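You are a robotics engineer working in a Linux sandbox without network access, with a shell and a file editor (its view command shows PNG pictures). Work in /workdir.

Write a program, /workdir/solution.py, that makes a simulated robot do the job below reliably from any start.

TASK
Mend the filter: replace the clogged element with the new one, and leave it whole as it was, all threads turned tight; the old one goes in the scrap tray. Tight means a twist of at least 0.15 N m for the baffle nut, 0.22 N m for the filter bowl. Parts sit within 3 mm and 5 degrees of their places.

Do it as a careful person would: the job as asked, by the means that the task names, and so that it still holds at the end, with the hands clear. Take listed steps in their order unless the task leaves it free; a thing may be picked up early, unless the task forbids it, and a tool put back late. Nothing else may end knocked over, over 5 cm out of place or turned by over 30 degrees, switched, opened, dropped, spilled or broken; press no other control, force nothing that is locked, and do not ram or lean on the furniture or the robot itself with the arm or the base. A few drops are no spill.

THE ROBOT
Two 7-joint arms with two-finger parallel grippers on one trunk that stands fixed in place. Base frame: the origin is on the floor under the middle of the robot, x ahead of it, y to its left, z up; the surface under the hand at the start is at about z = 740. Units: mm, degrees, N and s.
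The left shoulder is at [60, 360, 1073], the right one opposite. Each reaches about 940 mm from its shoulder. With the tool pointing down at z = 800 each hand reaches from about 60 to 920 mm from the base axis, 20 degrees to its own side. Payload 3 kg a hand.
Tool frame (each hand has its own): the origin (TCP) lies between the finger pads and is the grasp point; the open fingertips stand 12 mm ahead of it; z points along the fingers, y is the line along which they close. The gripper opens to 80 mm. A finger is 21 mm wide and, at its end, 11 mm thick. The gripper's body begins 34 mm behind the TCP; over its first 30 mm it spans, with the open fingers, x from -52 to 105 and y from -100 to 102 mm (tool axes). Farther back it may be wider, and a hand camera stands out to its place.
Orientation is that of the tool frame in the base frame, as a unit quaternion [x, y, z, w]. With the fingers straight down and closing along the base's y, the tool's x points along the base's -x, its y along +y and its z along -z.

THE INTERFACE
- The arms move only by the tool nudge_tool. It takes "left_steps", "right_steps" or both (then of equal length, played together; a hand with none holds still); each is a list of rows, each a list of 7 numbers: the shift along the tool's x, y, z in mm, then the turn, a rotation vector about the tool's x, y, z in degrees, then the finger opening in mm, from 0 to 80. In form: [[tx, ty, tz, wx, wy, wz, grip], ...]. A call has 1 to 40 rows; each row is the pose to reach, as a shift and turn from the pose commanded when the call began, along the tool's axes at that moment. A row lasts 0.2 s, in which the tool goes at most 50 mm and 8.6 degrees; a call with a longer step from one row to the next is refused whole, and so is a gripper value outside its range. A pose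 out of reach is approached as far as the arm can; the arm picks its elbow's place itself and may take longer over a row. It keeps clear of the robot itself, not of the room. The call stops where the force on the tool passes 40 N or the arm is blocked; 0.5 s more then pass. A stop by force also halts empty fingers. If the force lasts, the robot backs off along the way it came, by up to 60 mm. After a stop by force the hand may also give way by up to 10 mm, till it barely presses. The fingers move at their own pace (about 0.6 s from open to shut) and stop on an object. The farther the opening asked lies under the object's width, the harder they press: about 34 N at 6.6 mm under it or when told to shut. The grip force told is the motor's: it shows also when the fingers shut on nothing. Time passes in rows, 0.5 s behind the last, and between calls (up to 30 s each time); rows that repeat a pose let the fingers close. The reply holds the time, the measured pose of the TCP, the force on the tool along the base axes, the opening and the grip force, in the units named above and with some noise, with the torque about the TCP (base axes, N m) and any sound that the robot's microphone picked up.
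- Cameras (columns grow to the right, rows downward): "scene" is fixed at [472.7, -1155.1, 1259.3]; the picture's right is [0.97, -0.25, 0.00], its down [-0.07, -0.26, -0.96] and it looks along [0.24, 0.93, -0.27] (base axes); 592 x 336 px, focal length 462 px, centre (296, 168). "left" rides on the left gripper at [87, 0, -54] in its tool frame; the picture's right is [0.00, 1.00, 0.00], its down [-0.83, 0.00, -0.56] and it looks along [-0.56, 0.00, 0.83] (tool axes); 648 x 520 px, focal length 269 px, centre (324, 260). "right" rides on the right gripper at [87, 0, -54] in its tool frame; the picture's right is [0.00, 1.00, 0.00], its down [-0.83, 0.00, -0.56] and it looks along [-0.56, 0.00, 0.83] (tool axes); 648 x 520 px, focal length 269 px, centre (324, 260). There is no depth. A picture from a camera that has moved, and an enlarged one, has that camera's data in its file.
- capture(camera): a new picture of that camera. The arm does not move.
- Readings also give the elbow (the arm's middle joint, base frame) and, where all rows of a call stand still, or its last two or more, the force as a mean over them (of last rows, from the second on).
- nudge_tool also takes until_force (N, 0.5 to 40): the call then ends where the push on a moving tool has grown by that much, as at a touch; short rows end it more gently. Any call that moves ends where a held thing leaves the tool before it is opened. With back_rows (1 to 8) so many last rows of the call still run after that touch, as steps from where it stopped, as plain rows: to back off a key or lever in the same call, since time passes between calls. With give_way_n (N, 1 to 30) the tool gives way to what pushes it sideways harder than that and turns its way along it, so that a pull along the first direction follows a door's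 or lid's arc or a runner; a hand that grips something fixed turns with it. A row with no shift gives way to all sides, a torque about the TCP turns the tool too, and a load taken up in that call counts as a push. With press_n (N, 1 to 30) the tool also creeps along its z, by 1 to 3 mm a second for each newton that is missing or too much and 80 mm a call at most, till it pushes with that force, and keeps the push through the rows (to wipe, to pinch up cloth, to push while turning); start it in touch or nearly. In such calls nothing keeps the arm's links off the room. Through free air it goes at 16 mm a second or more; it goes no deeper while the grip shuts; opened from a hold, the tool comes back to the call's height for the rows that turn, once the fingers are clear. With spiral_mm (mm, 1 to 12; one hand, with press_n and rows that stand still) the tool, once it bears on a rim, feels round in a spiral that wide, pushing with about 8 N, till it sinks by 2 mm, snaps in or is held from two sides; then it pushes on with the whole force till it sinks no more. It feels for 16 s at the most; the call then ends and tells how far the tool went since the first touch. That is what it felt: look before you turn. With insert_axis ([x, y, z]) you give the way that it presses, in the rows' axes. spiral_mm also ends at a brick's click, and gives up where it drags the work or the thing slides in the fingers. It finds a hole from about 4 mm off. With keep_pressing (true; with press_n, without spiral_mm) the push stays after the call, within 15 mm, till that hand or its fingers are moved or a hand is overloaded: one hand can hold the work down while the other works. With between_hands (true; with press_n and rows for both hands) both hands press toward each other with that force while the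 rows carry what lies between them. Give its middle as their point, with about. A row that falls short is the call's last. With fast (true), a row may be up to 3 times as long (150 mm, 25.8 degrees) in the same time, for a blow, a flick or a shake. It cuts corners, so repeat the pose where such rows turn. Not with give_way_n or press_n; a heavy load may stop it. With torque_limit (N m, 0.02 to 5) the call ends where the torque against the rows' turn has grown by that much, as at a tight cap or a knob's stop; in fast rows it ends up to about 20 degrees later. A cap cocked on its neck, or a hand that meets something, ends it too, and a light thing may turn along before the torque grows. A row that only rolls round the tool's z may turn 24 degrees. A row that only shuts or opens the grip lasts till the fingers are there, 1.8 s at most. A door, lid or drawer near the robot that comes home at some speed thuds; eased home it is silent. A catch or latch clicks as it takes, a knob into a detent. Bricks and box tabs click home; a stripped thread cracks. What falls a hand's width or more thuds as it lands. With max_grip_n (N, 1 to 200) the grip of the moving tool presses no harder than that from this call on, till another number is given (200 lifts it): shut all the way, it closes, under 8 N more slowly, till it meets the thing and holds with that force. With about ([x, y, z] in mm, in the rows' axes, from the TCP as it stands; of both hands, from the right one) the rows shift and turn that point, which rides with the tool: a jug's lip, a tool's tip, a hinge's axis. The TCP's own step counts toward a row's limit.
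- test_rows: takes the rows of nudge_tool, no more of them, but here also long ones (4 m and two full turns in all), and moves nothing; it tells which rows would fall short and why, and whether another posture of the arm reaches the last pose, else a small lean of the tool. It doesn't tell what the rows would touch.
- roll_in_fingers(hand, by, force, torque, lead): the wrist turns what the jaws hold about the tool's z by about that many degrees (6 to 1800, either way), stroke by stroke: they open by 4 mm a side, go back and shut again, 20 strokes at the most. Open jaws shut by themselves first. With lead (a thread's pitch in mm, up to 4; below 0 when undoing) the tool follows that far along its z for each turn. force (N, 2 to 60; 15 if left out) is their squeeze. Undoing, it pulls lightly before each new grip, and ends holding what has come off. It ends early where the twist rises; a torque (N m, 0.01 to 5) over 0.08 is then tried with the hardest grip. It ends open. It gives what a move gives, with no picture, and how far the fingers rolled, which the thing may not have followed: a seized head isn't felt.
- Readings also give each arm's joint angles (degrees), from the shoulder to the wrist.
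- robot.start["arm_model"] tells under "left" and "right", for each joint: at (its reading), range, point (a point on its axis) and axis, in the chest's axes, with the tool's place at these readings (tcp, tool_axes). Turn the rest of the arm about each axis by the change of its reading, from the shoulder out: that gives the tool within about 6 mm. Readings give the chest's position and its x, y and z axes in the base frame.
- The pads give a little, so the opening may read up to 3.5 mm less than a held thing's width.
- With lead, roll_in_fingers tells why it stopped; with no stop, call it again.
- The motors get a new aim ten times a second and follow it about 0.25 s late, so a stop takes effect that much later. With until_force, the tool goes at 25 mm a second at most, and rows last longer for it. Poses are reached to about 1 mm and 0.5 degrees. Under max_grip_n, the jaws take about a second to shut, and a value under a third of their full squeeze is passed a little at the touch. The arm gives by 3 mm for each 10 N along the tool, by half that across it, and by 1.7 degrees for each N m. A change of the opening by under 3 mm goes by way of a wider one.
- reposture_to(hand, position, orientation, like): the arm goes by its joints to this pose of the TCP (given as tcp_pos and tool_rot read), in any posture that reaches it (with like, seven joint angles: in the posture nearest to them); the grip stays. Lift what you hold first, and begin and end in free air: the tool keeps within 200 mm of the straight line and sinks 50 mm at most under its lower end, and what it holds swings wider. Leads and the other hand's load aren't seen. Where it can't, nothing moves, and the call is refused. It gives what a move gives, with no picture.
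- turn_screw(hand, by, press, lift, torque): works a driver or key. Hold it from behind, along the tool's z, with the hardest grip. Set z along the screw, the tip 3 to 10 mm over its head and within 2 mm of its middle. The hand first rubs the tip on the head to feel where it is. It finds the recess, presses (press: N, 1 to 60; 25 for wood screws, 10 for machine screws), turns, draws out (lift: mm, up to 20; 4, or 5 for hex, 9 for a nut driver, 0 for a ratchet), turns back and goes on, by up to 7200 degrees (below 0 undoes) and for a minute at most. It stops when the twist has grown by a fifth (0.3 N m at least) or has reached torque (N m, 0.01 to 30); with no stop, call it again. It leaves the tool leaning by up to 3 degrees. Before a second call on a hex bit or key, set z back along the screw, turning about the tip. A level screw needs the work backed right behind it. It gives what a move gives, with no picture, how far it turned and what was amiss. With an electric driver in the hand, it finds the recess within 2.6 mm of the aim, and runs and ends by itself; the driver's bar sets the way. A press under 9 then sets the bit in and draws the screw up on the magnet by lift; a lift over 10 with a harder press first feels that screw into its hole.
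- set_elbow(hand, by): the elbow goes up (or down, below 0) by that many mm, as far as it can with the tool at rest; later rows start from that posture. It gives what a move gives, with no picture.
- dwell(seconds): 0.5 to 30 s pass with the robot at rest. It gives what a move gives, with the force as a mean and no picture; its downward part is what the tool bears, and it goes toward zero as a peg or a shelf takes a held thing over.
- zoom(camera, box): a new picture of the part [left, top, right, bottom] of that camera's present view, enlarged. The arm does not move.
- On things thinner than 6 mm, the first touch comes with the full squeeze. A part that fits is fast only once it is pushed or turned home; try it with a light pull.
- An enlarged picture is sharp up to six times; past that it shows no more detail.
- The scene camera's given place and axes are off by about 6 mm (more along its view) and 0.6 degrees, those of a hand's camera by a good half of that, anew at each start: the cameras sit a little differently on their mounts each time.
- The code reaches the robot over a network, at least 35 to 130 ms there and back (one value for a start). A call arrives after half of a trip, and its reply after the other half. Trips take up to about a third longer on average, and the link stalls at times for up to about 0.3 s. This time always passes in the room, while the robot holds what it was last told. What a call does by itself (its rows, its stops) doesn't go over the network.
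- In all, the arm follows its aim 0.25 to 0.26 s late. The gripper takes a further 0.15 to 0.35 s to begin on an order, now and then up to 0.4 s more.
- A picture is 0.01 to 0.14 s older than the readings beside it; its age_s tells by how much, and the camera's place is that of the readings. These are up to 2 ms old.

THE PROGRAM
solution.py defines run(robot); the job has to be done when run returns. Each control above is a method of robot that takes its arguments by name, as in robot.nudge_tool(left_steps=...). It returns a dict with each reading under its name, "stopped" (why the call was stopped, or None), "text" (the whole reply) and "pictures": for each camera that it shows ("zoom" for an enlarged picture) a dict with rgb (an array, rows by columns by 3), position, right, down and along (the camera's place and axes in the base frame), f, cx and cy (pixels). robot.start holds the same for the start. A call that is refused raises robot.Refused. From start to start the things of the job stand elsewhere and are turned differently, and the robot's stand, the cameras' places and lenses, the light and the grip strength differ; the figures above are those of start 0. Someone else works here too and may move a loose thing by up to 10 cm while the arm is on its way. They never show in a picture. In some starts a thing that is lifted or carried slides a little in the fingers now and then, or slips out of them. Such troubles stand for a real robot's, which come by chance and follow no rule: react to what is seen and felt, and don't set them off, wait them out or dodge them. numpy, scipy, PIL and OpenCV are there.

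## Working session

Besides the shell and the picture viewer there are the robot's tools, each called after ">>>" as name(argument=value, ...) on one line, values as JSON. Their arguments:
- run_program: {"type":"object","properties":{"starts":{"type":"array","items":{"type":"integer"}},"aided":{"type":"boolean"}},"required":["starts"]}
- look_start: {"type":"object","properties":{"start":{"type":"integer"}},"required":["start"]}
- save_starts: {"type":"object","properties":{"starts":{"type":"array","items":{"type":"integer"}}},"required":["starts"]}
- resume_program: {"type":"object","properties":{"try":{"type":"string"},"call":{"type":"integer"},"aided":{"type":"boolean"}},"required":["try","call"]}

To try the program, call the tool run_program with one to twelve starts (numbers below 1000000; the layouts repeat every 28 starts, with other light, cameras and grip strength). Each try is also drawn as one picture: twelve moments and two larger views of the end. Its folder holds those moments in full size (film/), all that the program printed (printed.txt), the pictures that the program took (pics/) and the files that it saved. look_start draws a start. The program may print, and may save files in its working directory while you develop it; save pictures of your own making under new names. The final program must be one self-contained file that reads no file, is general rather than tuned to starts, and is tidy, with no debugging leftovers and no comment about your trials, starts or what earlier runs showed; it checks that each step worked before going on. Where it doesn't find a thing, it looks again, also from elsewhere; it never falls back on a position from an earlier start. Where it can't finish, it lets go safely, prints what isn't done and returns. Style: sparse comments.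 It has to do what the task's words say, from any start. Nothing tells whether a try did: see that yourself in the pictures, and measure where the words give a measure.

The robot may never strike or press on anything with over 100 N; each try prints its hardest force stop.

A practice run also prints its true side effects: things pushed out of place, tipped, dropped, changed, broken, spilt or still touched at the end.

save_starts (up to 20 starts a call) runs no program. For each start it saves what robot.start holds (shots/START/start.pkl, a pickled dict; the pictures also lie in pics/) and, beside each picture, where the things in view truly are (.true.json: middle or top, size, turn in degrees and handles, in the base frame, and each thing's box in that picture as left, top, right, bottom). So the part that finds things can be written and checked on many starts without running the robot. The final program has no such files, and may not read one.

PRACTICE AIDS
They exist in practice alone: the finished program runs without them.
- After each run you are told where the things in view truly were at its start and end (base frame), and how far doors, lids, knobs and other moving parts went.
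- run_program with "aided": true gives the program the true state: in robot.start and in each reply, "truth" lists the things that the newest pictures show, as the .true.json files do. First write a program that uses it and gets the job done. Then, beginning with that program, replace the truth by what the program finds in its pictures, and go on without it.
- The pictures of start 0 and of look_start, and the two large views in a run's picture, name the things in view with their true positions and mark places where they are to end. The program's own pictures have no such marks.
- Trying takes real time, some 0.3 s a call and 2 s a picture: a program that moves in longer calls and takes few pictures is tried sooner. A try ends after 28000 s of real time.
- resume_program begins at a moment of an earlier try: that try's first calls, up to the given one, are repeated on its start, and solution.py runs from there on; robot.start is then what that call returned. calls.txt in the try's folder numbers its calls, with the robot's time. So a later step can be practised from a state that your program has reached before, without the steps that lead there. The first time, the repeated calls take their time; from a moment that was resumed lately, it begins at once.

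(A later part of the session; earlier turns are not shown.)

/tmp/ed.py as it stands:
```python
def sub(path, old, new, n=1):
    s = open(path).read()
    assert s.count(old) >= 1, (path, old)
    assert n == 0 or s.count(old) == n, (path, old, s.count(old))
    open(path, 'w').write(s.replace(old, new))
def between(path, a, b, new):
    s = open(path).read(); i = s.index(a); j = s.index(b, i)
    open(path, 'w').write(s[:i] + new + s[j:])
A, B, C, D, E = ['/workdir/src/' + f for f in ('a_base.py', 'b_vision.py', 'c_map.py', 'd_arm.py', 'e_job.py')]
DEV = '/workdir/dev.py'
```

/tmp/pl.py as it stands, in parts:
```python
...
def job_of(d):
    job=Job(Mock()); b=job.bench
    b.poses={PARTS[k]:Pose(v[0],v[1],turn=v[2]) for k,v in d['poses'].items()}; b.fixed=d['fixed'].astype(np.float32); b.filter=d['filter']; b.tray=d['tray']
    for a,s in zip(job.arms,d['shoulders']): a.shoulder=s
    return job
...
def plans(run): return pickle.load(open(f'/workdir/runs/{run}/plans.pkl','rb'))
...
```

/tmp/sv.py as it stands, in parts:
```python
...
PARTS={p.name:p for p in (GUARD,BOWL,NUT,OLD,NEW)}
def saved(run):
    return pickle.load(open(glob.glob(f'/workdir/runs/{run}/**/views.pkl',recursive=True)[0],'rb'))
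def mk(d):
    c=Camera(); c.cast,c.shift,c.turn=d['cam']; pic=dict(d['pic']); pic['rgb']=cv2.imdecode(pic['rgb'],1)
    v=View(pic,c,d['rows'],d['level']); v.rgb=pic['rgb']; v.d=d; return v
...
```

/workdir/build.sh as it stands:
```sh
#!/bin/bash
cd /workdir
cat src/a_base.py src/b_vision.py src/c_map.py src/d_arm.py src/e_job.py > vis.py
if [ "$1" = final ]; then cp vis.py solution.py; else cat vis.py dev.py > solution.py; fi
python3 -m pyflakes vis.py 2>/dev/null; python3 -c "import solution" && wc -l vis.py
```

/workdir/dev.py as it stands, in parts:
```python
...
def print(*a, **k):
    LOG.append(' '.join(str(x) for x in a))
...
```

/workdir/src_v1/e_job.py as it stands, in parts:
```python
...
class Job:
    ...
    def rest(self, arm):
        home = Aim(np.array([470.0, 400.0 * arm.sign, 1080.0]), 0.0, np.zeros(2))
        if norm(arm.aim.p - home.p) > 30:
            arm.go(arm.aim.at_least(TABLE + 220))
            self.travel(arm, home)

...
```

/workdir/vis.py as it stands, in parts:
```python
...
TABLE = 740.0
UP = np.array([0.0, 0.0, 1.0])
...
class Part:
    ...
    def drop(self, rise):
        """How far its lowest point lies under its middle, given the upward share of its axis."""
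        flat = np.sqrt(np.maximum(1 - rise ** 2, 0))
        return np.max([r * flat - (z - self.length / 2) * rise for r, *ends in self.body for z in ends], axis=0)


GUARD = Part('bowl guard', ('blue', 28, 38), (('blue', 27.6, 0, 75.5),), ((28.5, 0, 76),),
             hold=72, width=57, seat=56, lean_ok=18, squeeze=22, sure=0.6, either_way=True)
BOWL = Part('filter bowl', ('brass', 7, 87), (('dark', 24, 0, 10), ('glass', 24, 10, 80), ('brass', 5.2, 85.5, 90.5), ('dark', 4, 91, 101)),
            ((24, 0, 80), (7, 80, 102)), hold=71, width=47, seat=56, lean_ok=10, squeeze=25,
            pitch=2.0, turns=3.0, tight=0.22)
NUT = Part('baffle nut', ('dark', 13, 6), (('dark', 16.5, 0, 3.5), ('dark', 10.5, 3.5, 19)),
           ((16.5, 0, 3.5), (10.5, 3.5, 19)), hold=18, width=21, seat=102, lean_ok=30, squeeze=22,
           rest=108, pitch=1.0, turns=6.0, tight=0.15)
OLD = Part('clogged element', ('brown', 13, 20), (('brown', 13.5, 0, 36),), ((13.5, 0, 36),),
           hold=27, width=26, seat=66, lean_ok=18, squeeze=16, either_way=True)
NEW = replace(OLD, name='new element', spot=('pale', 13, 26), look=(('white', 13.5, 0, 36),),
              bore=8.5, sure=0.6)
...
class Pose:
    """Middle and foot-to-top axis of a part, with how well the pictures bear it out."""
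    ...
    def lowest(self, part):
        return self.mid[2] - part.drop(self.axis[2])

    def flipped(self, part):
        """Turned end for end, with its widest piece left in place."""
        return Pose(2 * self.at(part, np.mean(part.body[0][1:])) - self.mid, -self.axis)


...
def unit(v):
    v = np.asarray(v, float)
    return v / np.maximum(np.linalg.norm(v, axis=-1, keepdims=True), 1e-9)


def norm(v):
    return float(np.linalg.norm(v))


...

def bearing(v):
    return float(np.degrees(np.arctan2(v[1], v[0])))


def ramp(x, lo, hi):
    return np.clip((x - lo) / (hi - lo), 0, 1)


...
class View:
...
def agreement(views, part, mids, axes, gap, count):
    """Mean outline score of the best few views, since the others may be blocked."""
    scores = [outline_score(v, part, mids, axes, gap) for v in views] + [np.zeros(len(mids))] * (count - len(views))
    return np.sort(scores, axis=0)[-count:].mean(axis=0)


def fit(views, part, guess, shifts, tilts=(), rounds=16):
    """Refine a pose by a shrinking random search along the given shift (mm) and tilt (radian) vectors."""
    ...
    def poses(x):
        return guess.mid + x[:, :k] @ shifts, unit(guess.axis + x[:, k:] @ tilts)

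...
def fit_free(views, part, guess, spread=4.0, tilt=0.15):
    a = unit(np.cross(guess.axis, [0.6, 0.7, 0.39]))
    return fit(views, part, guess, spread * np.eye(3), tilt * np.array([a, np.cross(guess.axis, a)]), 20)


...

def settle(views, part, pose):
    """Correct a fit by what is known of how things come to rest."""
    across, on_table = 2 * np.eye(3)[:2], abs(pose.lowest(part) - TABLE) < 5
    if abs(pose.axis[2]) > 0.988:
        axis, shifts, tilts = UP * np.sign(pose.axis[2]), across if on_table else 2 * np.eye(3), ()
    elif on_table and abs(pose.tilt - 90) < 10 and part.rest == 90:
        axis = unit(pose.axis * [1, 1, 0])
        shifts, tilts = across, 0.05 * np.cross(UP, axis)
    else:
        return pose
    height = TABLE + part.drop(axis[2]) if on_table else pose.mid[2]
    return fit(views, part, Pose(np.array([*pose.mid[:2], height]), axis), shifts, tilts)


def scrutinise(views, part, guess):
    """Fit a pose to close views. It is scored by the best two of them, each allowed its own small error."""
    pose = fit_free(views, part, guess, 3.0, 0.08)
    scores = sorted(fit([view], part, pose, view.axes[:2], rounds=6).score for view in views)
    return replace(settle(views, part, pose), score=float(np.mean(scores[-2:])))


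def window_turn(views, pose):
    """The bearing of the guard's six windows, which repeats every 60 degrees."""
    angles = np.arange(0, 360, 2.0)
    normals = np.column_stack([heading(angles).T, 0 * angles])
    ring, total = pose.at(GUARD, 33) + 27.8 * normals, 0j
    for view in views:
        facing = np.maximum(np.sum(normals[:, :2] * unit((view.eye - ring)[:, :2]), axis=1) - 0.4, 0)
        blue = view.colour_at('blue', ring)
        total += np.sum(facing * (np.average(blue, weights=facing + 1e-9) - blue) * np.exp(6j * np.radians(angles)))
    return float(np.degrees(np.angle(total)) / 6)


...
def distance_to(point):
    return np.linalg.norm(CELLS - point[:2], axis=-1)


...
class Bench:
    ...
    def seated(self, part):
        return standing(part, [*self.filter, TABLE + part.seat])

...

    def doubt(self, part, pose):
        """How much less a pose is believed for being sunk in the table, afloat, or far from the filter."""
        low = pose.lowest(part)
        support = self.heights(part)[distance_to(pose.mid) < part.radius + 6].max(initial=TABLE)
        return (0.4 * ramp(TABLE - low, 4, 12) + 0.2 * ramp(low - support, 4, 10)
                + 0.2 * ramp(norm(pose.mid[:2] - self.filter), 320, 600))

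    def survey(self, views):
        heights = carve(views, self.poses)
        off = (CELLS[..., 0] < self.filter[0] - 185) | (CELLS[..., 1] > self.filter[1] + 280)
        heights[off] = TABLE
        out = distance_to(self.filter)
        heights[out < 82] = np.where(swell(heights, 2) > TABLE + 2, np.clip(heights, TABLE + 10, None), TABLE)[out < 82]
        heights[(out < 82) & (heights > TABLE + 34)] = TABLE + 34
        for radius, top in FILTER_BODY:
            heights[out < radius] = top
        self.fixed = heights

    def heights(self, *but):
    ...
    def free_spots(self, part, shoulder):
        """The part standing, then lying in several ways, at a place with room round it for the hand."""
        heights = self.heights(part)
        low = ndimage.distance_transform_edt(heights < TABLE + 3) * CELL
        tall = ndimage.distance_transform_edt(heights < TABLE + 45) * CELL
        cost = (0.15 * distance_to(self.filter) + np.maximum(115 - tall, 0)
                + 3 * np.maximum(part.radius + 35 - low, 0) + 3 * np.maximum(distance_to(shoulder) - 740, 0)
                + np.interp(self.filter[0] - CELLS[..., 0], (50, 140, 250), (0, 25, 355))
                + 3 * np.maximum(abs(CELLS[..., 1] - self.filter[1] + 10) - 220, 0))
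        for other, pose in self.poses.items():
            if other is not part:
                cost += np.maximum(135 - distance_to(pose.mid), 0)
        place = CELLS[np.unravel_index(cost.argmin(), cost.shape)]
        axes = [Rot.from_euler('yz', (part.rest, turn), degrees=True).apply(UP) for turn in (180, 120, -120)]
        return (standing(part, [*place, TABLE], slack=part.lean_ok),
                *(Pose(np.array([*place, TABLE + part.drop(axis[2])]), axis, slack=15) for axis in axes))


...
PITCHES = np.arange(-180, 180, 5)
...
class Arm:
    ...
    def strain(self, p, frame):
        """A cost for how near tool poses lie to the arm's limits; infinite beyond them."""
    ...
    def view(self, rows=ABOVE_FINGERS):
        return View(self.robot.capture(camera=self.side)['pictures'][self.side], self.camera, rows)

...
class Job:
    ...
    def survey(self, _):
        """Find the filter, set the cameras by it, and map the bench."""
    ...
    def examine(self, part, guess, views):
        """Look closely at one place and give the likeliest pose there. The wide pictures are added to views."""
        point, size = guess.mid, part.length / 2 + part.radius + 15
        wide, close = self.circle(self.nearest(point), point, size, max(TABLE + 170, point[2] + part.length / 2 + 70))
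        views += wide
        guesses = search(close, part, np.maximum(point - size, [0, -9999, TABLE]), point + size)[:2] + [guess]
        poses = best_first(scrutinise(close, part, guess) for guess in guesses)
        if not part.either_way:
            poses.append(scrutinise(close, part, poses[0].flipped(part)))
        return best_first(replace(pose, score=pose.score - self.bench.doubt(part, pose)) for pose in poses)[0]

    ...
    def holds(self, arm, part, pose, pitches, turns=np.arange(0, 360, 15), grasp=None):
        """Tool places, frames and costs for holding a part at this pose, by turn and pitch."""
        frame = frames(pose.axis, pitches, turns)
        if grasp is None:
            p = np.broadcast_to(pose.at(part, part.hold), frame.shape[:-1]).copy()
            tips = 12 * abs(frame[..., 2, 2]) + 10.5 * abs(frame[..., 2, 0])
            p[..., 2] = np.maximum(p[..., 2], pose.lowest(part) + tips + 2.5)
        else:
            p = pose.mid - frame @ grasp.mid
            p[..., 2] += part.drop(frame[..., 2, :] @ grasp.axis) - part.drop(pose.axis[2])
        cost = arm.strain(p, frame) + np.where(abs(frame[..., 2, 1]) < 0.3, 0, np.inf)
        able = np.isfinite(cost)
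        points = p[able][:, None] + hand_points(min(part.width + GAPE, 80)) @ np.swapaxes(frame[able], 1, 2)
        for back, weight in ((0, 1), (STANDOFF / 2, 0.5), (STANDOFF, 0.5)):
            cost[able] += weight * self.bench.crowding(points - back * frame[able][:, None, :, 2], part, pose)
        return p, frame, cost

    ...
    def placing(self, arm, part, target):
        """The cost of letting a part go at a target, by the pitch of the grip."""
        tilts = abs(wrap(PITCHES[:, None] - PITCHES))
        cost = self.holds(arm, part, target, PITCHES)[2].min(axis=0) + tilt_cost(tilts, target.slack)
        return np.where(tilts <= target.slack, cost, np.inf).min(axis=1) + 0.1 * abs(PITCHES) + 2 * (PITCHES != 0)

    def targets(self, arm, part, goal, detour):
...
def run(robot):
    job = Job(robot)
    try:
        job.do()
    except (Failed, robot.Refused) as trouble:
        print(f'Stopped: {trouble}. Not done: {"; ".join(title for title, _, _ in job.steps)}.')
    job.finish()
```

```bash
cd /tmp; python3 - <<'EOF'
from ed import *
between(B, "def settle(", "def scrutinise(", '''def settle(views, part, pose):
    """Correct a fit by what is known of how things come to rest."""
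    on_table = abs(pose.lowest(part) - TABLE) < 5
    tilt = min((0, 180, part.rest) if on_table else (0, 180), key=lambda tilt: abs(tilt - pose.tilt))
    if abs(tilt - pose.tilt) > max(9, 270 / max(part.radius, part.length / 2)):
        return pose
    axis = tilted(tilt, bearing(pose.axis))
    height = TABLE + part.drop(axis[2]) if on_table else pose.mid[2]
    return fit(views, part, Pose(np.array([*pose.mid[:2], height]), axis), 2 * np.eye(3)[:3 - on_table],
               0.05 * np.cross(UP, axis) if tilt == part.rest else ())


''')
sub(A, "def bearing(v):", '''def tilted(tilt, toward):
    return Rot.from_euler('yz', (tilt, toward), degrees=True).apply(UP)


def bearing(v):''')
sub(C, "[Rot.from_euler('yz', (part.rest, turn), degrees=True).apply(UP) for turn in (180, 120, -120)]", "[tilted(part.rest, toward) for toward in (180, 120, -120)]")
sub(E, "pose.lowest(part) + tips + 2.5)", "max(pose.lowest(part), TABLE) + tips + 2.5)")
sub(E, "        cost = arm.strain(p, frame) + np.where(", "        cost = arm.strain(p, frame) + 4 * (1 + frame[..., 2, 2]) + np.where(")
sub(E, "        return np.where(tilts <= target.slack, cost, np.inf).min(axis=1) + 0.1 * abs(PITCHES) + 2 * (PITCHES != 0)\n",
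 "        return np.where(tilts <= target.slack, cost, np.inf).min(axis=1) + np.interp(abs(PITCHES), (0, 5, 90), (0, 2.5, 11))\n")
EOF
cd /workdir; ./build.sh; cd /tmp;  python3 pl.py 023_start11 023_start13 023_start8| sed 's/\[array.*//'
cat > t21.py <<'EOF'
from pl import *
from itertools import groupby
from multiprocessing import Pool
def one(run):
    out=[]; S=saved(run); P=plans(run)
    if not P: return out
    job=job_of(P[0]); job.bench.poses={}
    ex=[d for d in S if d['tag'].startswith('examine')]
    for k in range(0,len(ex)-5,6):
        g=ex[k:k+6]
        if [d['level'] is None for d in g]!=[True,False]*3: break
        part=PARTS[g[0]['tag'][8:]]
        if part is NEW and k==0: continue
        close=[mk(d) for d in g[1::2]]
        # point = intersection of picture centres
        Am=np.zeros((3,3));b=np.zeros(3)
        for v in close:
            r=unit(np.r_[(v.size/2-v.centre)/v.f,1]@v.axes); M=np.eye(3)-np.outer(r,r); Am+=M;b+=M@v.eye
        pt=np.linalg.solve(Am,b)
        job.circle=lambda *a:([],close)
        t=[d['truth'].get(part.name) for d in g if part.name in d['truth']]; t=t[-1] if t else None
        job.bench.poses={q:job.bench.seated(q) for q in {GUARD:(BOWL,),BOWL:(NUT,),NUT:(OLD,)}.get(part,())}
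        p=job.examine(part,Pose(pt,UP),[])
        err=None if not t else norm(p.mid-t['centre'])
        out.append(f"{run[4:]} {part.name[-7:]} at {pt.round()} -> {p.mid.round()} t{p.tilt:.0f} s{p.score:.2f} | "+('T?' if not t else f"T t{t['tilt']} err {err:.0f} (from point {norm(pt-t['centre']):.0f})"))
    return out
if __name__=='__main__':
    with Pool(4) as pool:
        for o in pool.map(one,sys.argv[1:]): print('\n'.join(o))
EOF
nproc; time python3 t21.py 023_start11 023_start8 023_start19 023_start25 023_start26
```

```text
1224 vis.py
023_start11
  fle nut [731.   8. 859.] t35 az-42 | goal:6(r l16) up:31(r l16) 1.2s 
  fle nut [729.   7. 858.] t40 az-99 | goal:2(r l40) up:28(r l40) 0.7s 
  fle nut [730.  10. 850.] t180 az0 | lie:97(r l55) up:inf(r l0) goal:inf(r l0) 0.8s 
    then  fle nut [590. -60. 754.] t108 az180 | up:59(r l28) lie:103(r l28) goal:inf(r l72) 0.7s 
  fle nut [617. -72. 749.] t169 az-119 | lie:142(r l46) up:inf(r l11) goal:inf(r l11) 0.9s 
    then  fle nut [590. -60. 754.] t108 az180 | up:59(r l28) lie:103(r l28) goal:inf(r l72) 0.7s 
  fle nut [595. -65. 752.] t106 az-13 | up:84(r l26) lie:105(r l19) goal:inf(r l74) 0.7s 
023_start13
  l guard [ 703. -293.  768.] t90 az-62 | lie:31(r l10) up:38(r l25) 0.6s 
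    then  l guard [ 686. -250.  768.] t90 az-120 | up:14(r l30) lie:29(r l25) 0.6s 
  element [ 651. -104.  754.] t90 az-10 | up:48(r l45) lie:99(l l40) goal:inf(r l90) 0.8s 
023_start8
  l guard [702. 131. 768.] t90 az28 | up:19(l l20) lie:31(l l15) 0.6s 
  fle nut [596.  35. 735.] t161 az138 | lie:75(r l36) up:inf(r l19) 0.7s 
    then  fle nut [590.  34. 754.] t108 az180 | up:39(r l28) lie:72(r l28) 0.5s 
  er bowl [721. -70. 755.] t22 az-28 | goal:196(r l48) up:213(r l52) 0.6s 
  er bowl [726. -70. 750.] t21 az-30 | goal:175(r l47) up:188(r l56) 0.6s 
  er bowl [738.  -0. 760.] t23 az-148 | goal:147(r l21) up:164(l l32) 0.6s 
2multiprocessing.pool.RemoteTraceback: 
"""
Traceback (most recent call last):
  File "/tmp/t21.py", line 23, in one
    p=job.examine(part,Pose(pt,UP),[])
  File "/workdir/vis.py", line 947, in examine
    guesses = search(close, part, np.maximum(point - size, [0, -9999, TABLE]), point + size)[:2] + [guess]
              ~~~~~~^^^^^^^^^^^^^^^^^^^^^^^^^^^^^^^^^^^^^^^^^^^^^^^^^^^^^^^^^^^^^^^^^^^^^^^^
  File "/workdir/vis.py", line 328, in search
    pro += view.sample(view.mask(colour), uv)
           ~~~~~~~~~~~^^^^^^^^^^^^^^^^^^^^^^^
  File "/workdir/vis.py", line 209, in sample
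    out = cv2.remap(image, np.vstack([flat, pad]).reshape(-1, 1024, 2), None, cv2.INTER_LINEAR,
cv2.error: OpenCV(4.12.0) /io/opencv/modules/imgproc/src/imgwarp.cpp:1703: error: (-215:Assertion failed) !_map1.empty() in function 'remap'

"""

The above exception was the direct cause of the following exception:

Traceback (most recent call last):
  File "/tmp/t21.py", line 29, in <module>
    for o in pool.map(one,sys.argv[1:]): print('\n'.join(o))
             ~~~~~~~~^^^^^^^^^^^^^^^^^^
cv2.error: OpenCV(4.12.0) /io/opencv/modules/imgproc/src/imgwarp.cpp:1703: error: (-215:Assertion failed) !_map1.empty() in function 'remap'


real	5m55.525s
user	9m25.269s
sys	0m5.928s
```

```bash
cd /tmp; python3 - <<'EOF'
from ed import *
sub(E, '''        point, size = guess.mid, part.length / 2 + part.radius + 15
''', '''        floor, size = (-np.inf, -np.inf, TABLE), part.length / 2 + part.radius + 15
        point = np.maximum(guess.mid, floor)
''')
sub(E, "np.maximum(point - size, [0, -9999, TABLE])", "np.maximum(point - size, floor)")
EOF
cd /workdir; ./build.sh; cd /tmp; sed -i 's/for k in range(0,len(ex)-5,6):/for k in range(0,min(len(ex)-5,6*14),6):/; s/Pool(4)/Pool(2)/; s/pool.map(one,sys.argv\[1:\])/pool.imap(one,sys.argv[1:])/' t21.py; time OMP_NUM_THREADS=1 python3 t21.py 023_start11 023_start8 023_start25 023_start26
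```

```text
1225 vis.py
start11 l guard at [729.   9. 833.] -> [730.  10. 835.] t0 s0.77 | T t0 err 1 (from point 3)
start11 l guard at [729.   9. 833.] -> [730.  10. 833.] t0 s0.73 | T t0 err 1 (from point 2)
start11 fle nut at [589. -61. 747.] -> [620. -69. 750.] t180 s0.81 | T t180 err 1 (from point 32)
start11 fle nut at [619. -70. 762.] -> [616. -74. 750.] t180 s-0.20 | T t180 err 75 (from point 71)
start11 fle nut at [624.  -2. 758.] -> [625.   2. 750.] t180 s0.97 | T t180 err 2 (from point 9)
start11 fle nut at [729.   9. 856.] -> [729.  11. 850.] t180 s0.93 | T t180 err 2 (from point 5)
start11 fle nut at [729.   9. 857.] -> [729.   9. 850.] t180 s0.94 | T t180 err 2 (from point 5)
start11 fle nut at [729.   7. 856.] -> [730.   9. 850.] t180 s0.95 | T t180 err 2 (from point 5)
start11 fle nut at [729.   6. 857.] -> [730.  10. 850.] t180 s0.94 | T t180 err 2 (from point 5)
start11 fle nut at [579. -56. 748.] -> [618. -70. 750.] t180 s0.52 | T t180 err 1 (from point 42)
start11 fle nut at [618. -72. 744.] -> [618. -70. 750.] t180 s0.96 | T t180 err 1 (from point 5)
start11 fle nut at [619. -72. 746.] -> [617. -74. 756.] t40 s0.90 | T t180 err 8 (from point 3)
start11 fle nut at [581. -59. 747.] -> [594. -66. 754.] t108 s0.94 | T t108 err 1 (from point 17)
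start8 l guard at [630.  94. 776.] -> [703. 131. 768.] t90 s0.65 | T t90 err 1 (from point 82)
start8 l guard at [703. 131. 765.] -> [702. 131. 768.] t90 s0.99 | T t90 err 1 (from point 4)
start8 er bowl at [ 600. -145.  790.] -> [ 601. -144.  791.] t0 s0.91 | T t0 err 0 (from point 2)
start8 fle nut at [592.  34. 747.] -> [598.  33. 750.] t0 s1.00 | T t0 err 1 (from point 6)
start8 fle nut at [595.  34. 732.] -> [597.  33. 750.] t0 s1.00 | T t0 err 2 (from point 17)
start8 element at [729. -40. 823.] -> [728. -41. 822.] t0 s0.95 | T t0 err 3 (from point 2)
start8 element at [ 731. -206.  756.] -> [ 732. -207.  758.] t0 s0.90 | T t0 err 1 (from point 2)
start8 er bowl at [729. -40. 846.] -> [743. -47. 824.] t19 s0.48 | T t90 err 876 (from point 890)
start8 er bowl at [722. -66. 751.] -> [727. -39. 783.] t73 s0.24 | T t90 err 832 (from point 801)
start8 er bowl at [ 700. -555.  726.] -> [ 702. -536.  780.] t77 s0.18 | T t90 err 947 (from point 914)
start8 er bowl at [ 664. -472.  752.] -> [ 700. -428.  774.] t99 s0.02 | T t90 err 892 (from point 882)
start8 er bowl at [ 662. -435.  736.] -> [ 694. -456.  770.] t91 s-0.02 | T t90 err 899 (from point 851)
start8 er bowl at [ 697. -500.  789.] -> [ 689. -488.  783.] t12 s-0.23 | T t90 err 923 (from point 935)
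start25 l guard at [ 671. -197.  776.] -> [ 669. -206.  778.] t0 s0.88 | T t0 err 1 (from point 9)
start25 er bowl at [625.  87. 790.] -> [632.  67. 783.] t30 s-0.39 | T t90 err 82 (from point 64)
start25 er bowl at [743. -13. 747.] -> [741. -38. 777.] t69 s0.41 | T t90 err 225 (from point 208)
start25 er bowl at [725. -47. 757.] -> [721. -73. 807.] t128 s0.43 | T t90 err 247 (from point 223)
start25 er bowl at [739. -40. 740.] -> [743. -44. 782.] t101 s0.19 | T t90 err 232 (from point 227)
start25 er bowl at [737. -65. 748.] -> [731. -38. 782.] t88 s0.30 | T t90 err 220 (from point 246)
start25 er bowl at [739. -61. 750.] -> [739.   3. 795.] t114 s0.26 | T t90 err 195 (from point 243)
start25 er bowl at [738. -63. 750.] -> [730. -38. 782.] t88 s0.27 | T t90 err 219 (from point 244)
start25 er bowl at [738. -61. 749.] -> [732. -37. 783.] t83 s0.22 | T t90 err 220 (from point 242)
start25 er bowl at [738. -61. 749.] -> [731. -38. 784.] t85 s0.27 | T t90 err 220 (from point 243)
start25 er bowl at [739. -62. 750.] -> [708. -49. 774.] t85 s0.20 | T t90 err 217 (from point 244)
start26 fle nut at [ 713. -139.  748.] -> [ 719. -140.  750.] t0 s0.20 | T t108 err 279 (from point 280)
start26 fle nut at [ 737. -416.  758.] -> [ 739. -418.  754.] t50 s0.62 | T t108 err 1 (from point 5)
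start26 fle nut at [ 759. -139.  746.] -> [ 760. -143.  751.] t22 s0.31 | T t108 err 276 (from point 280)
start26 element at [799.  36. 757.] -> [780.   3. 758.] t0 s0.92 | T t0 err 1 (from point 39)
start26 er bowl at [730. -90. 845.] -> [725. -50. 805.] t0 s0.14 | T t94 err 135 (from point 121)
start26 er bowl at [ 701. -177.  764.] -> [ 702. -176.  764.] t90 s0.81 | T t94 err 2 (from point 2)
start26 er bowl at [ 593. -150.  789.] -> [623. -77. 791.] t0 s0.87 | T t0 err 0 (from point 79)
start26 l guard at [651.  59. 776.] -> [698.  88. 768.] t90 s0.93 | T t90 err 1 (from point 56)
start26 l guard at [697.  87. 766.] -> [699.  87. 768.] t90 s1.00 | T t90 err 1 (from point 4)
start26 element at [828.  98. 760.] -> [828.  98. 758.] t0 s0.87 | T t0 err 4 (from point 2)
real	3m29.088s
user	6m12.592s
sys	0m12.782s
```

```bash
cd /tmp; python3 - <<'EOF'
from ed import *
between(B, "def scrutinise(", "def window_turn(", '''def judge(views, part, pose):
    """Score a pose by the best two close views, each allowed its own small error."""
    return float(np.mean(sorted(fit([view], part, pose, view.axes[:2], rounds=6).score for view in views)[-2:]))


def scrutinise(views, part, guess):
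    pose = fit_free(views, part, guess, 3.0, 0.08)
    return replace(settle(views, part, pose), score=judge(views, part, pose))


def at_rest(views, part, place):
    """The likeliest way for a part to stand or lie on the table near a place."""
    axes = np.tile([tilted(tilt, toward) for tilt in (0, 180, part.rest, part.rest) for toward in range(0, 360, 10)], (8, 1))
    mids = np.random.default_rng(0).normal(place, 4.0, axes.shape)
    mids[:, 2] = TABLE + part.drop(axes[:, 2])
    best = agreement(views, part, mids, axes, 3.0, len(views)).argmax()
    pose = settle(views, part, Pose(mids[best], axes[best]))
    return replace(pose, score=judge(views, part, pose))


''')
sub(E, '''        if not part.either_way:
            poses.append(scrutinise(close, part, poses[0].flipped(part)))
''', '''        poses.append(at_rest(close, part, poses[0].mid))
        if not part.either_way:
            poses.append(scrutinise(close, part, poses[0].flipped(part)))
''')
between(C, "    def doubt(", "    def survey(", '''    def doubt(self, part, pose):
        """How much less a pose is believed for being sunk in the table, afloat, aslant or far from the filter."""
        low, slant = pose.lowest(part), min(abs(pose.tilt - tilt) for tilt in (0, 180, part.rest))
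        support = self.heights(part)[distance_to(pose.mid) < part.radius + 6].max(initial=TABLE)
        return (0.4 * ramp(TABLE - low, 4, 12) + 0.2 * ramp(low - support, 4, 10) + 0.1 * ramp(slant, 5, 15)
                + 0.2 * ramp(norm(pose.mid[:2] - self.filter), 320, 600))

''')
EOF
cd /workdir; ./build.sh; cd /tmp; sed -i "s/        if part is NEW and k==0: continue/        if part is not NUT and len(sys.argv)<4: continue/" t21.py; time OMP_NUM_THREADS=1 python3 t21.py 023_start11 023_start26;  time OMP_NUM_THREADS=1 python3 t21.py 023_start13 023_start22 023_start23 023_start17
```

```text
1239 vis.py
start11 fle nut at [589. -61. 747.] -> [620. -69. 750.] t180 s0.82 | T t180 err 1 (from point 32)
start11 fle nut at [619. -70. 762.] -> [614. -64. 750.] t180 s-0.20 | T t180 err 65 (from point 71)
start11 fle nut at [624.  -2. 758.] -> [625.   2. 750.] t180 s0.97 | T t180 err 2 (from point 9)
start11 fle nut at [729.   9. 856.] -> [729.  11. 850.] t180 s0.93 | T t180 err 2 (from point 5)
start11 fle nut at [729.   9. 857.] -> [729.   9. 850.] t180 s0.94 | T t180 err 2 (from point 5)
start11 fle nut at [729.   7. 856.] -> [730.   9. 850.] t180 s0.95 | T t180 err 2 (from point 5)
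start11 fle nut at [729.   6. 857.] -> [730.  10. 850.] t180 s0.94 | T t180 err 2 (from point 5)
start11 fle nut at [579. -56. 748.] -> [618. -70. 750.] t180 s0.56 | T t180 err 1 (from point 42)
start11 fle nut at [618. -72. 744.] -> [618. -70. 750.] t180 s0.97 | T t180 err 1 (from point 5)
start11 fle nut at [619. -72. 746.] -> [617. -72. 750.] t180 s0.97 | T t180 err 1 (from point 3)
start11 fle nut at [581. -59. 747.] -> [594. -66. 754.] t108 s0.94 | T t108 err 1 (from point 17)
start26 fle nut at [ 713. -139.  748.] -> [ 719. -146.  754.] t108 s0.23 | T t108 err 272 (from point 280)
start26 fle nut at [ 737. -416.  758.] -> [ 740. -419.  754.] t108 s0.74 | T t108 err 1 (from point 5)
start26 fle nut at [ 759. -139.  746.] -> [ 759. -140.  750.] t0 s0.31 | T t108 err 279 (from point 280)
start13 element at [ 652. -104.  752.] -> [ 651. -104.  754.] t90 s0.83 | T t90 err 2 (from point 0)
start13 l guard at [ 681. -250.  776.] -> [ 703. -294.  768.] t90 s0.99 | T t90 err 1 (from point 50)
start13 fle nut at [ 595. -155.  748.] -> [ 612. -147.  750.] t0 s1.00 | T t0 err 1 (from point 18)
start13 fle nut at [ 611. -148.  748.] -> [ 618. -155.  750.] t180 s-0.20 | T t0 err 63 (from point 69)
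start13 fle nut at [ 606. -217.  748.] -> [ 606. -217.  750.] t0 s0.99 | T t0 err 1 (from point 2)
start13 element at [584. -58. 756.] -> [584. -56. 758.] t0 s0.90 | T t0 err 1 (from point 3)
start13 l guard at [730. -89. 833.] -> [731. -93. 768.] t90 s-0.14 | T t0 err 251 (from point 260)
start13 l guard at [ 642. -326.  777.] -> [ 642. -326.  778.] t0 s0.86 | T t0 err 1 (from point 1)
start13 element at [830. 103. 760.] -> [831. 104. 758.] t0 s0.83 | T t0 err 4 (from point 2)
start22 element at [802. -71. 756.] -> [802. -72. 758.] t0 s0.89 | T t0 err 0 (from point 2)
start22 l guard at [ 665. -219.  776.] -> [ 697. -245.  768.] t90 s0.97 | T t90 err 2 (from point 43)
start22 fle nut at [ 590. -117.  748.] -> [ 589. -117.  750.] t0 s1.00 | T t0 err 1 (from point 1)
start22 fle nut at [ 589. -117.  748.] -> [ 590. -120.  750.] t0 s-0.20 | T t0 err 76 (from point 78)
start22 fle nut at [ 571. -194.  745.] -> [ 571. -192.  750.] t0 s0.98 | T t0 err 1 (from point 4)
start22 l guard at [729. -90. 833.] -> [742. -85. 848.] t27 s0.16 | T t34 err 54 (from point 70)
start22 l guard at [732. -71. 852.] -> [741. -69. 899.] t34 s0.79 | T t34 err 0 (from point 48)
start22 element at [830.  97. 760.] -> [833.  98. 758.] t0 s0.81 | T t0 err 4 (from point 2)
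start23 element at [ 802. -124.  755.] -> [ 803. -123.  758.] t0 s0.93 | T t0 err 1 (from point 3)
start23 er bowl at [ 625. -219.  790.] -> [ 642. -261.  764.] t90 s0.67 | T t90 err 2 (from point 51)
start23 er bowl at [ 663. -300.  715.] -> [ 641. -259.  764.] t90 s0.71 | T t90 err 1 (from point 66)
start23 element at [ 802. -124.  756.] -> [ 806. -152.  754.] t90 s0.87 | T t90 err 2 (from point 29)
start23 l guard at [730. -90. 833.] -> [728. -90. 835.] t0 s0.64 | T t0 err 2 (from point 2)
start23 element at [829. 102. 760.] -> [832. 102. 758.] t0 s0.94 | T t0 err 5 (from point 3)
start17 element at [ 786. -247.  754.] -> [ 784. -246.  758.] t0 s0.92 | T t0 err 0 (from point 4)
start17 l guard at [731.  10. 833.] -> [727.  -2. 900.] t19 s0.30 | T t15 err 3 (from point 68)
start17 l guard at [746.  24. 847.] -> [730.   1. 899.] t15 s0.58 | T t15 err 1 (from point 60)
start17 element at [747. -59. 756.] -> [751. -81. 758.] t0 s0.96 | T t0 err 0 (from point 22)
start17 element at [872. -65. 760.] -> [870. -64. 758.] t0 s0.91 | T t0 err 4 (from point 2)
real	1m11.005s
user	1m30.298s
sys	0m0.867s

real	1m2.207s
user	1m43.350s
sys	0m1.595s
```

```bash
cd /tmp; python3 - <<'EOF'
from ed import *
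sub(C, '''        return (0.4 * ramp(TABLE - low, 4, 12) + 0.2 * ramp(low - support, 4, 10) + 0.1 * ramp(slant, 5, 15)
                + 0.2 * ramp(norm(pose.mid[:2] - self.filter), 320, 600))''', '''        return (0.4 * ramp(TABLE - low, 4, 12) + 0.2 * ramp(low - support, 4, 10)
                + 0.1 * ramp(slant, 5, 15) * (low < TABLE + 8) + 0.2 * ramp(norm(pose.mid[:2] - self.filter), 320, 600))''')
EOF
cd /workdir; ./build.sh
```

```text
1239 vis.py
```

>>> run_program(starts=[6,27,11,101,0,1,2,4,7,9,10,16], aided=true)

```text
start 6: the program ran to its end; ended at 191 s after 111 calls; force stops 0; side effects: flt guard on the floor; picture: runs/025_start6/film.png
truly, at the start (base frame, mm): new element middle [666.0, -64.0, 758.0], turned -132.0 degrees; baffle nut middle [730.0, -90.0, 852.0], turned -90.0 degrees; filter bowl middle [730.0, -90.0, 847.0], turned -90.0 degrees; bowl guard middle [730.0, -90.0, 834.0], turned -90.0 degrees; clogged element middle [730.0, -90.0, 824.0], turned -90.0 degrees; flt scrap top [830.0, 100.0, 744.0], turned -90.0 degrees; front cap middle [689.0, -485.0, 766.0], turned -90.0 degrees; black barrel middle [802.0, -473.0, 809.0], turned 0.0 degrees; scrap tray middle [830.0, 100.0, 755.0], turned -90.0 degrees; buffer ring middle [695.0, -555.0, 766.0], turned 0.0 degrees; barrel board middle [740.0, -510.0, 752.0], turned -90.0 degrees; piston rod middle [802.0, -552.0, 843.0], turned 0.0 degrees; spares block middle [820.0, -270.0, 751.0], turned -90.0 degrees
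truly, at the end (base frame, mm): new element middle [666.0, -64.0, 758.0], turned -132.0 degrees; baffle nut middle [730.0, -90.0, 852.0], turned -90.0 degrees; filter bowl middle [730.0, -90.0, 847.0], turned -90.0 degrees; bowl guard middle [247.0, -713.0, 29.0], turned -43.0 degrees; clogged element middle [730.0, -90.0, 824.0], turned -90.0 degrees; flt scrap top [830.0, 100.0, 744.0], turned -90.0 degrees; front cap middle [689.0, -485.0, 766.0], turned -90.0 degrees; buffer ring middle [695.0, -555.0, 766.0], turned 0.0 degrees; black barrel middle [802.0, -473.0, 809.0], turned 0.0 degrees; barrel board middle [740.0, -510.0, 752.0], turned -90.0 degrees

start 27: the program ran to its end; ended at 1334 s after 491 calls; force stops 1, the hardest at 40 N; side effects: none; picture: runs/025_start27/film.png
truly, at the start (base frame, mm): new element middle [830.0, -171.0, 758.0], turned -128.0 degrees; baffle nut middle [730.0, -90.0, 852.0], turned -90.0 degrees; filter bowl middle [730.0, -90.0, 847.0], turned -90.0 degrees; bowl guard middle [730.0, -90.0, 834.0], turned -90.0 degrees; clogged element middle [730.0, -90.0, 824.0], turned -90.0 degrees; flt scrap top [830.0, 100.0, 744.0], turned -90.0 degrees; scrap tray middle [830.0, 100.0, 755.0], turned -90.0 degrees
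truly, at the end (base frame, mm): new element middle [729.0, -90.0, 824.0], turned -127.0 degrees; baffle nut middle [730.0, -90.0, 852.0], turned -151.0 degrees; filter bowl middle [787.0, -2.0, 764.0], turned -82.0 degrees; bowl guard middle [702.0, -254.0, 778.0], turned -88.0 degrees; clogged element middle [831.0, 100.0, 762.0], turned -83.0 degrees; flt scrap top [830.0, 102.0, 744.0], turned -91.0 degrees; front cap middle [689.0, -485.0, 766.0], turned -90.0 degrees; buffer ring middle [695.0, -555.0, 766.0], turned 0.0 degrees; black barrel middle [802.0, -473.0, 809.0], turned 0.0 degrees; barrel board middle [740.0, -510.0, 752.0], turned -90.0 degrees

start 11: the program ran to its end; ended at 223 s after 185 calls; force stops 0; side effects: none; picture: runs/025_start11/film.png
truly, at the start (base frame, mm): new element middle [834.0, -88.0, 758.0], turned 153.0 degrees; baffle nut middle [730.0, 10.0, 852.0], turned -90.0 degrees; filter bowl middle [730.0, 10.0, 847.0], turned -90.0 degrees; bowl guard middle [730.0, 10.0, 834.0], turned -90.0 degrees; clogged element middle [730.0, 10.0, 824.0], turned -90.0 degrees; flt scrap top [830.0, 200.0, 744.0], turned -90.0 degrees; front cap middle [689.0, -385.0, 766.0], turned -90.0 degrees; spares block middle [820.0, -170.0, 751.0], turned -90.0 degrees; black barrel middle [802.0, -373.0, 809.0], turned 0.0 degrees; scrap tray middle [830.0, 200.0, 755.0], turned -90.0 degrees; buffer ring middle [695.0, -455.0, 766.0], turned 0.0 degrees; barrel board middle [740.0, -410.0, 752.0], turned -90.0 degrees; piston rod middle [802.0, -452.0, 843.0], turned 0.0 degrees
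truly, at the end (base frame, mm): new element middle [834.0, -88.0, 758.0], turned 153.0 degrees; baffle nut middle [730.0, 10.0, 852.0], turned -90.0 degrees; filter bowl middle [730.0, 10.0, 847.0], turned -90.0 degrees; bowl guard middle [717.0, -254.0, 768.0], turned 180.0 degrees; clogged element middle [730.0, 10.0, 824.0], turned -90.0 degrees; flt scrap top [830.0, 200.0, 744.0], turned -90.0 degrees; front cap middle [689.0, -385.0, 766.0], turned -90.0 degrees; buffer ring middle [695.0, -455.0, 766.0], turned 0.0 degrees; rear cap middle [693.0, -580.0, 837.0], turned -90.0 degrees; barrel board middle [740.0, -410.0, 752.0], turned -90.0 degrees; black barrel middle [802.0, -373.0, 809.0], turned 0.0 degrees; piston rod middle [802.0, -452.0, 843.0], turned 0.0 degrees

start 101: the program ran to its end; ended at 1690 s after 1009 calls; force stops 0; side effects: none; picture: runs/025_start101/film.png
truly, at the start (base frame, mm): new element middle [784.0, -246.0, 758.0], turned -23.0 degrees; baffle nut middle [730.0, 10.0, 852.0], turned -90.0 degrees; filter bowl middle [730.0, 10.0, 847.0], turned -90.0 degrees; bowl guard middle [730.0, 10.0, 834.0], turned -90.0 degrees; clogged element middle [730.0, 10.0, 824.0], turned -90.0 degrees; flt scrap top [869.0, -66.0, 744.0], turned 5.0 degrees; front cap middle [689.0, -385.0, 766.0], turned -90.0 degrees; black barrel middle [802.0, -373.0, 809.0], turned 0.0 degrees; buffer ring middle [695.0, -455.0, 766.0], turned 0.0 degrees
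truly, at the end (base frame, mm): new element middle [729.0, 10.0, 824.0], turned 54.0 degrees; baffle nut middle [761.0, 174.0, 749.0], turned 7.0 degrees; filter bowl middle [614.0, 129.0, 791.0], turned -25.0 degrees; bowl guard middle [685.0, -149.0, 778.0], turned -89.0 degrees; clogged element middle [869.0, -65.0, 762.0], turned -97.0 degrees; flt scrap top [869.0, -66.0, 744.0], turned 5.0 degrees; front cap middle [689.0, -385.0, 766.0], turned -90.0 degrees; buffer ring middle [695.0, -455.0, 766.0], turned 0.0 degrees; rear cap middle [693.0, -580.0, 837.0], turned -90.0 degrees; barrel board middle [740.0, -410.0, 752.0], turned -90.0 degrees; black barrel middle [802.0, -373.0, 809.0], turned 0.0 degrees; piston rod middle [802.0, -452.0, 843.0], turned 0.0 degrees

start 0: the program ran to its end; ended at 386 s after 224 calls; force stops 0; side effects: none; picture: runs/025_start0/film.png
truly, at the start (base frame, mm): new element middle [690.0, -162.0, 764.0], turned -51.0 degrees; baffle nut middle [730.0, -90.0, 852.0], turned -90.0 degrees; filter bowl middle [730.0, -90.0, 847.0], turned -90.0 degrees; bowl guard middle [730.0, -90.0, 834.0], turned -90.0 degrees; clogged element middle [730.0, -90.0, 824.0], turned -90.0 degrees; flt scrap top [830.0, 100.0, 744.0], turned -90.0 degrees; spares block middle [674.0, -205.0, 751.0], turned -130.0 degrees; front cap middle [689.0, -485.0, 766.0], turned -90.0 degrees; scrap tray middle [830.0, 100.0, 755.0], turned -90.0 degrees; black barrel middle [802.0, -473.0, 809.0], turned 0.0 degrees; buffer ring middle [695.0, -555.0, 766.0], turned 0.0 degrees; barrel board middle [740.0, -510.0, 752.0], turned -90.0 degrees
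truly, at the end (base frame, mm): new element middle [690.0, -162.0, 764.0], turned -51.0 degrees; baffle nut middle [730.0, -90.0, 852.0], turned -90.0 degrees; filter bowl middle [730.0, -90.0, 847.0], turned -90.0 degrees; bowl guard middle [662.0, -413.0, 779.0], turned 164.0 degrees; clogged element middle [730.0, -90.0, 824.0], turned -90.0 degrees; flt scrap top [830.0, 100.0, 744.0], turned -90.0 degrees; front cap middle [689.0, -486.0, 766.0], turned -91.0 degrees; buffer ring middle [695.0, -555.0, 766.0], turned 0.0 degrees; black barrel middle [802.0, -473.0, 809.0], turned 0.0 degrees; spares block middle [674.0, -205.0, 751.0], turned -130.0 degrees; barrel board middle [740.0, -510.0, 752.0], turned -90.0 degrees

start 1: the program ran to its end; ended at 1653 s after 718 calls; force stops 0; side effects: none; picture: runs/025_start1/film.png
truly, at the start (base frame, mm): new element middle [701.0, -2.0, 758.0], turned -149.0 degrees; baffle nut middle [730.0, -90.0, 852.0], turned -90.0 degrees; filter bowl middle [730.0, -90.0, 847.0], turned -90.0 degrees; bowl guard middle [730.0, -90.0, 834.0], turned -90.0 degrees; clogged element middle [730.0, -90.0, 824.0], turned -90.0 degrees; flt scrap top [830.0, 100.0, 744.0], turned -90.0 degrees; black barrel middle [802.0, -473.0, 809.0], turned 0.0 degrees; spares block middle [820.0, -270.0, 751.0], turned -90.0 degrees; scrap tray middle [830.0, 100.0, 755.0], turned -90.0 degrees; front cap middle [689.0, -485.0, 766.0], turned -90.0 degrees
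truly, at the end (base frame, mm): new element middle [729.0, -90.0, 824.0], turned -159.0 degrees; baffle nut middle [730.0, -90.0, 852.0], turned -111.0 degrees; filter bowl middle [730.0, -90.0, 847.0], turned 41.0 degrees; bowl guard middle [729.0, -89.0, 834.0], turned 96.0 degrees; clogged element middle [824.0, 104.0, 756.0], turned -42.0 degrees; flt scrap top [830.0, 100.0, 744.0], turned -90.0 degrees; front cap middle [689.0, -485.0, 766.0], turned -90.0 degrees; buffer ring middle [695.0, -555.0, 766.0], turned 0.0 degrees; black barrel middle [802.0, -473.0, 809.0], turned 0.0 degrees; barrel board middle [740.0, -510.0, 752.0], turned -90.0 degrees

start 2: the program ran to its end; ended at 1483 s after 660 calls; force stops 0; side effects: none; picture: runs/025_start2/film.png
truly, at the start (base frame, mm): new element middle [794.0, -71.0, 758.0], turned 174.0 degrees; baffle nut middle [730.0, -40.0, 852.0], turned -90.0 degrees; filter bowl middle [730.0, -40.0, 847.0], turned -90.0 degrees; bowl guard middle [730.0, -40.0, 834.0], turned -90.0 degrees; clogged element middle [730.0, -40.0, 824.0], turned -90.0 degrees; flt scrap top [830.0, 150.0, 744.0], turned -90.0 degrees
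truly, at the end (base frame, mm): new element middle [730.0, -41.0, 824.0], turned 173.0 degrees; baffle nut middle [730.0, -40.0, 852.0], turned -141.0 degrees; filter bowl middle [730.0, -40.0, 847.0], turned 28.0 degrees; bowl guard middle [733.0, -259.0, 768.0], turned -146.0 degrees; clogged element middle [838.0, 151.0, 762.0], turned -67.0 degrees; flt scrap top [834.0, 153.0, 744.0], turned -90.0 degrees; front cap middle [689.0, -435.0, 766.0], turned -90.0 degrees; buffer ring middle [695.0, -505.0, 766.0], turned 0.0 degrees; black barrel middle [802.0, -423.0, 809.0], turned 0.0 degrees; barrel board middle [740.0, -460.0, 752.0], turned -90.0 degrees; piston rod middle [802.0, -502.0, 843.0], turned 0.0 degrees; rear cap middle [693.0, -630.0, 837.0], turned -90.0 degrees

start 4: the program ran to its end; ended at 1108 s after 413 calls; force stops 0; side effects: none; picture: runs/025_start4/film.png
truly, at the start (base frame, mm): new element middle [796.0, -113.0, 758.0], turned -145.0 degrees; baffle nut middle [730.0, -90.0, 852.0], turned -90.0 degrees; filter bowl middle [730.0, -90.0, 847.0], turned -90.0 degrees; bowl guard middle [730.0, -90.0, 834.0], turned -90.0 degrees; clogged element middle [730.0, -90.0, 824.0], turned -90.0 degrees; flt scrap top [830.0, 100.0, 744.0], turned -90.0 degrees; scrap tray middle [830.0, 100.0, 755.0], turned -90.0 degrees; front cap middle [689.0, -485.0, 766.0], turned -90.0 degrees; spares block middle [820.0, -270.0, 751.0], turned -90.0 degrees; black barrel middle [802.0, -473.0, 809.0], turned 0.0 degrees
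truly, at the end (base frame, mm): new element middle [729.0, -89.0, 824.0], turned -141.0 degrees; baffle nut middle [730.0, -90.0, 852.0], turned -109.0 degrees; filter bowl middle [730.0, -90.0, 847.0], turned -75.0 degrees; bowl guard middle [730.0, -90.0, 834.0], turned -90.0 degrees; clogged element middle [830.0, 100.0, 762.0], turned -89.0 degrees; flt scrap top [830.0, 100.0, 744.0], turned -90.0 degrees; front cap middle [689.0, -485.0, 766.0], turned -90.0 degrees; buffer ring middle [695.0, -555.0, 766.0], turned 0.0 degrees; black barrel middle [802.0, -473.0, 809.0], turned 0.0 degrees; barrel board middle [740.0, -510.0, 752.0], turned -90.0 degrees

start 7: the program ran to its end; ended at 610 s after 212 calls; force stops 0; side effects: none; picture: runs/025_start7/film.png
truly, at the start (base frame, mm): new element middle [907.0, -214.0, 758.0], turned -90.0 degrees; baffle nut middle [730.0, 10.0, 852.0], turned -90.0 degrees; filter bowl middle [730.0, 10.0, 847.0], turned -90.0 degrees; bowl guard middle [730.0, 10.0, 834.0], turned -90.0 degrees; clogged element middle [730.0, 10.0, 824.0], turned -90.0 degrees; flt scrap top [830.0, 200.0, 744.0], turned -90.0 degrees; front cap middle [689.0, -385.0, 766.0], turned -90.0 degrees; black barrel middle [802.0, -373.0, 809.0], turned 0.0 degrees; buffer ring middle [695.0, -455.0, 766.0], turned 0.0 degrees; barrel board middle [740.0, -410.0, 752.0], turned -90.0 degrees; piston rod middle [802.0, -452.0, 843.0], turned 0.0 degrees; spares block middle [820.0, -170.0, 751.0], turned -90.0 degrees
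truly, at the end (base frame, mm): new element middle [911.0, -142.0, 752.0], turned -26.0 degrees; baffle nut middle [589.0, -72.0, 749.0], turned -68.0 degrees; filter bowl middle [614.0, 129.0, 791.0], turned -60.0 degrees; bowl guard middle [701.0, -153.0, 778.0], turned -90.0 degrees; clogged element middle [832.0, 197.0, 762.0], turned -83.0 degrees; flt scrap top [830.0, 200.0, 744.0], turned -90.0 degrees; front cap middle [689.0, -385.0, 766.0], turned -90.0 degrees; buffer ring middle [695.0, -455.0, 766.0], turned 0.0 degrees; rear cap middle [693.0, -580.0, 837.0], turned -90.0 degrees; barrel board middle [740.0, -410.0, 752.0], turned -90.0 degrees; black barrel middle [802.0, -373.0, 809.0], turned 0.0 degrees; piston rod middle [802.0, -452.0, 843.0], turned 0.0 degrees

start 9: the program ran to its end; ended at 1271 s after 552 calls; force stops 0; side effects: none; picture: runs/025_start9/film.png
truly, at the start (base frame, mm): new element middle [741.0, -171.0, 758.0], turned 120.0 degrees; baffle nut middle [730.0, -90.0, 852.0], turned -90.0 degrees; filter bowl middle [730.0, -90.0, 847.0], turned -90.0 degrees; bowl guard middle [730.0, -90.0, 834.0], turned -90.0 degrees; clogged element middle [730.0, -90.0, 824.0], turned -90.0 degrees; flt scrap top [830.0, 100.0, 744.0], turned -90.0 degrees; scrap tray middle [830.0, 100.0, 755.0], turned -90.0 degrees
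truly, at the end (base frame, mm): new element middle [730.0, -91.0, 824.0], turned -157.0 degrees; baffle nut middle [764.0, -6.0, 749.0], turned 108.0 degrees; filter bowl middle [683.0, -297.0, 764.0], turned 89.0 degrees; bowl guard middle [659.0, 67.0, 778.0], turned -91.0 degrees; clogged element middle [831.0, 100.0, 762.0], turned -91.0 degrees; flt scrap top [830.0, 100.0, 744.0], turned -90.0 degrees; front cap middle [689.0, -485.0, 766.0], turned -90.0 degrees; buffer ring middle [695.0, -555.0, 766.0], turned 0.0 degrees; black barrel middle [802.0, -473.0, 809.0], turned 0.0 degrees; barrel board middle [740.0, -510.0, 752.0], turned -90.0 degrees

start 10: the program ran to its end; ended at 1498 s after 551 calls; force stops 0; side effects: none; picture: runs/025_start10/film.png
truly, at the start (base frame, mm): new element middle [810.0, -181.0, 772.0], turned 45.0 degrees; baffle nut middle [730.0, -90.0, 852.0], turned -90.0 degrees; filter bowl middle [730.0, -90.0, 847.0], turned -90.0 degrees; bowl guard middle [730.0, -90.0, 834.0], turned -90.0 degrees; clogged element middle [730.0, -90.0, 824.0], turned -90.0 degrees; flt scrap top [830.0, 100.0, 744.0], turned -90.0 degrees; front cap middle [689.0, -485.0, 766.0], turned -90.0 degrees; black barrel middle [802.0, -473.0, 809.0], turned 0.0 degrees; buffer ring middle [695.0, -555.0, 766.0], turned 0.0 degrees; barrel board middle [740.0, -510.0, 752.0], turned -90.0 degrees; piston rod middle [802.0, -552.0, 843.0], turned 0.0 degrees
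truly, at the end (base frame, mm): new element middle [813.0, -181.0, 772.0], turned 54.0 degrees; baffle nut middle [787.0, -190.0, 753.0], turned 95.0 degrees; filter bowl middle [668.0, 63.0, 791.0], turned -62.0 degrees; bowl guard middle [685.0, -251.0, 778.0], turned -89.0 degrees; clogged element middle [730.0, -90.0, 824.0], turned -90.0 degrees; flt scrap top [830.0, 100.0, 744.0], turned -90.0 degrees; front cap middle [689.0, -485.0, 766.0], turned -90.0 degrees; buffer ring middle [695.0, -555.0, 766.0], turned 0.0 degrees; black barrel middle [802.0, -473.0, 809.0], turned 0.0 degrees; barrel board middle [740.0, -510.0, 752.0], turned -90.0 degrees

start 16: the program ran to its end; ended at 641 s after 298 calls; force stops 0; side effects: none; picture: runs/025_start16/film.png
truly, at the start (base frame, mm): new element middle [651.0, -177.0, 752.0], turned -111.0 degrees; baffle nut middle [730.0, -40.0, 852.0], turned -90.0 degrees; filter bowl middle [730.0, -40.0, 847.0], turned -90.0 degrees; bowl guard middle [730.0, -40.0, 834.0], turned -90.0 degrees; clogged element middle [730.0, -40.0, 824.0], turned -90.0 degrees; flt scrap top [830.0, 150.0, 744.0], turned -90.0 degrees; spares block middle [722.0, -194.0, 751.0], turned -116.0 degrees; front cap middle [689.0, -435.0, 766.0], turned -90.0 degrees
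truly, at the end (base frame, mm): new element middle [651.0, -177.0, 752.0], turned -111.0 degrees; baffle nut middle [730.0, -40.0, 852.0], turned -90.0 degrees; filter bowl middle [751.0, -349.0, 764.0], turned -12.0 degrees; bowl guard middle [681.0, 120.0, 778.0], turned -98.0 degrees; clogged element middle [730.0, -40.0, 824.0], turned -90.0 degrees; flt scrap top [830.0, 150.0, 744.0], turned -90.0 degrees; front cap middle [688.0, -435.0, 766.0], turned -90.0 degrees; buffer ring middle [695.0, -505.0, 766.0], turned 0.0 degrees; black barrel middle [802.0, -423.0, 809.0], turned 0.0 degrees; barrel board middle [740.0, -460.0, 752.0], turned -90.0 degrees; piston rod middle [802.0, -502.0, 843.0], turned 0.0 degrees; rear cap middle [693.0, -630.0, 837.0], turned -90.0 degrees
```

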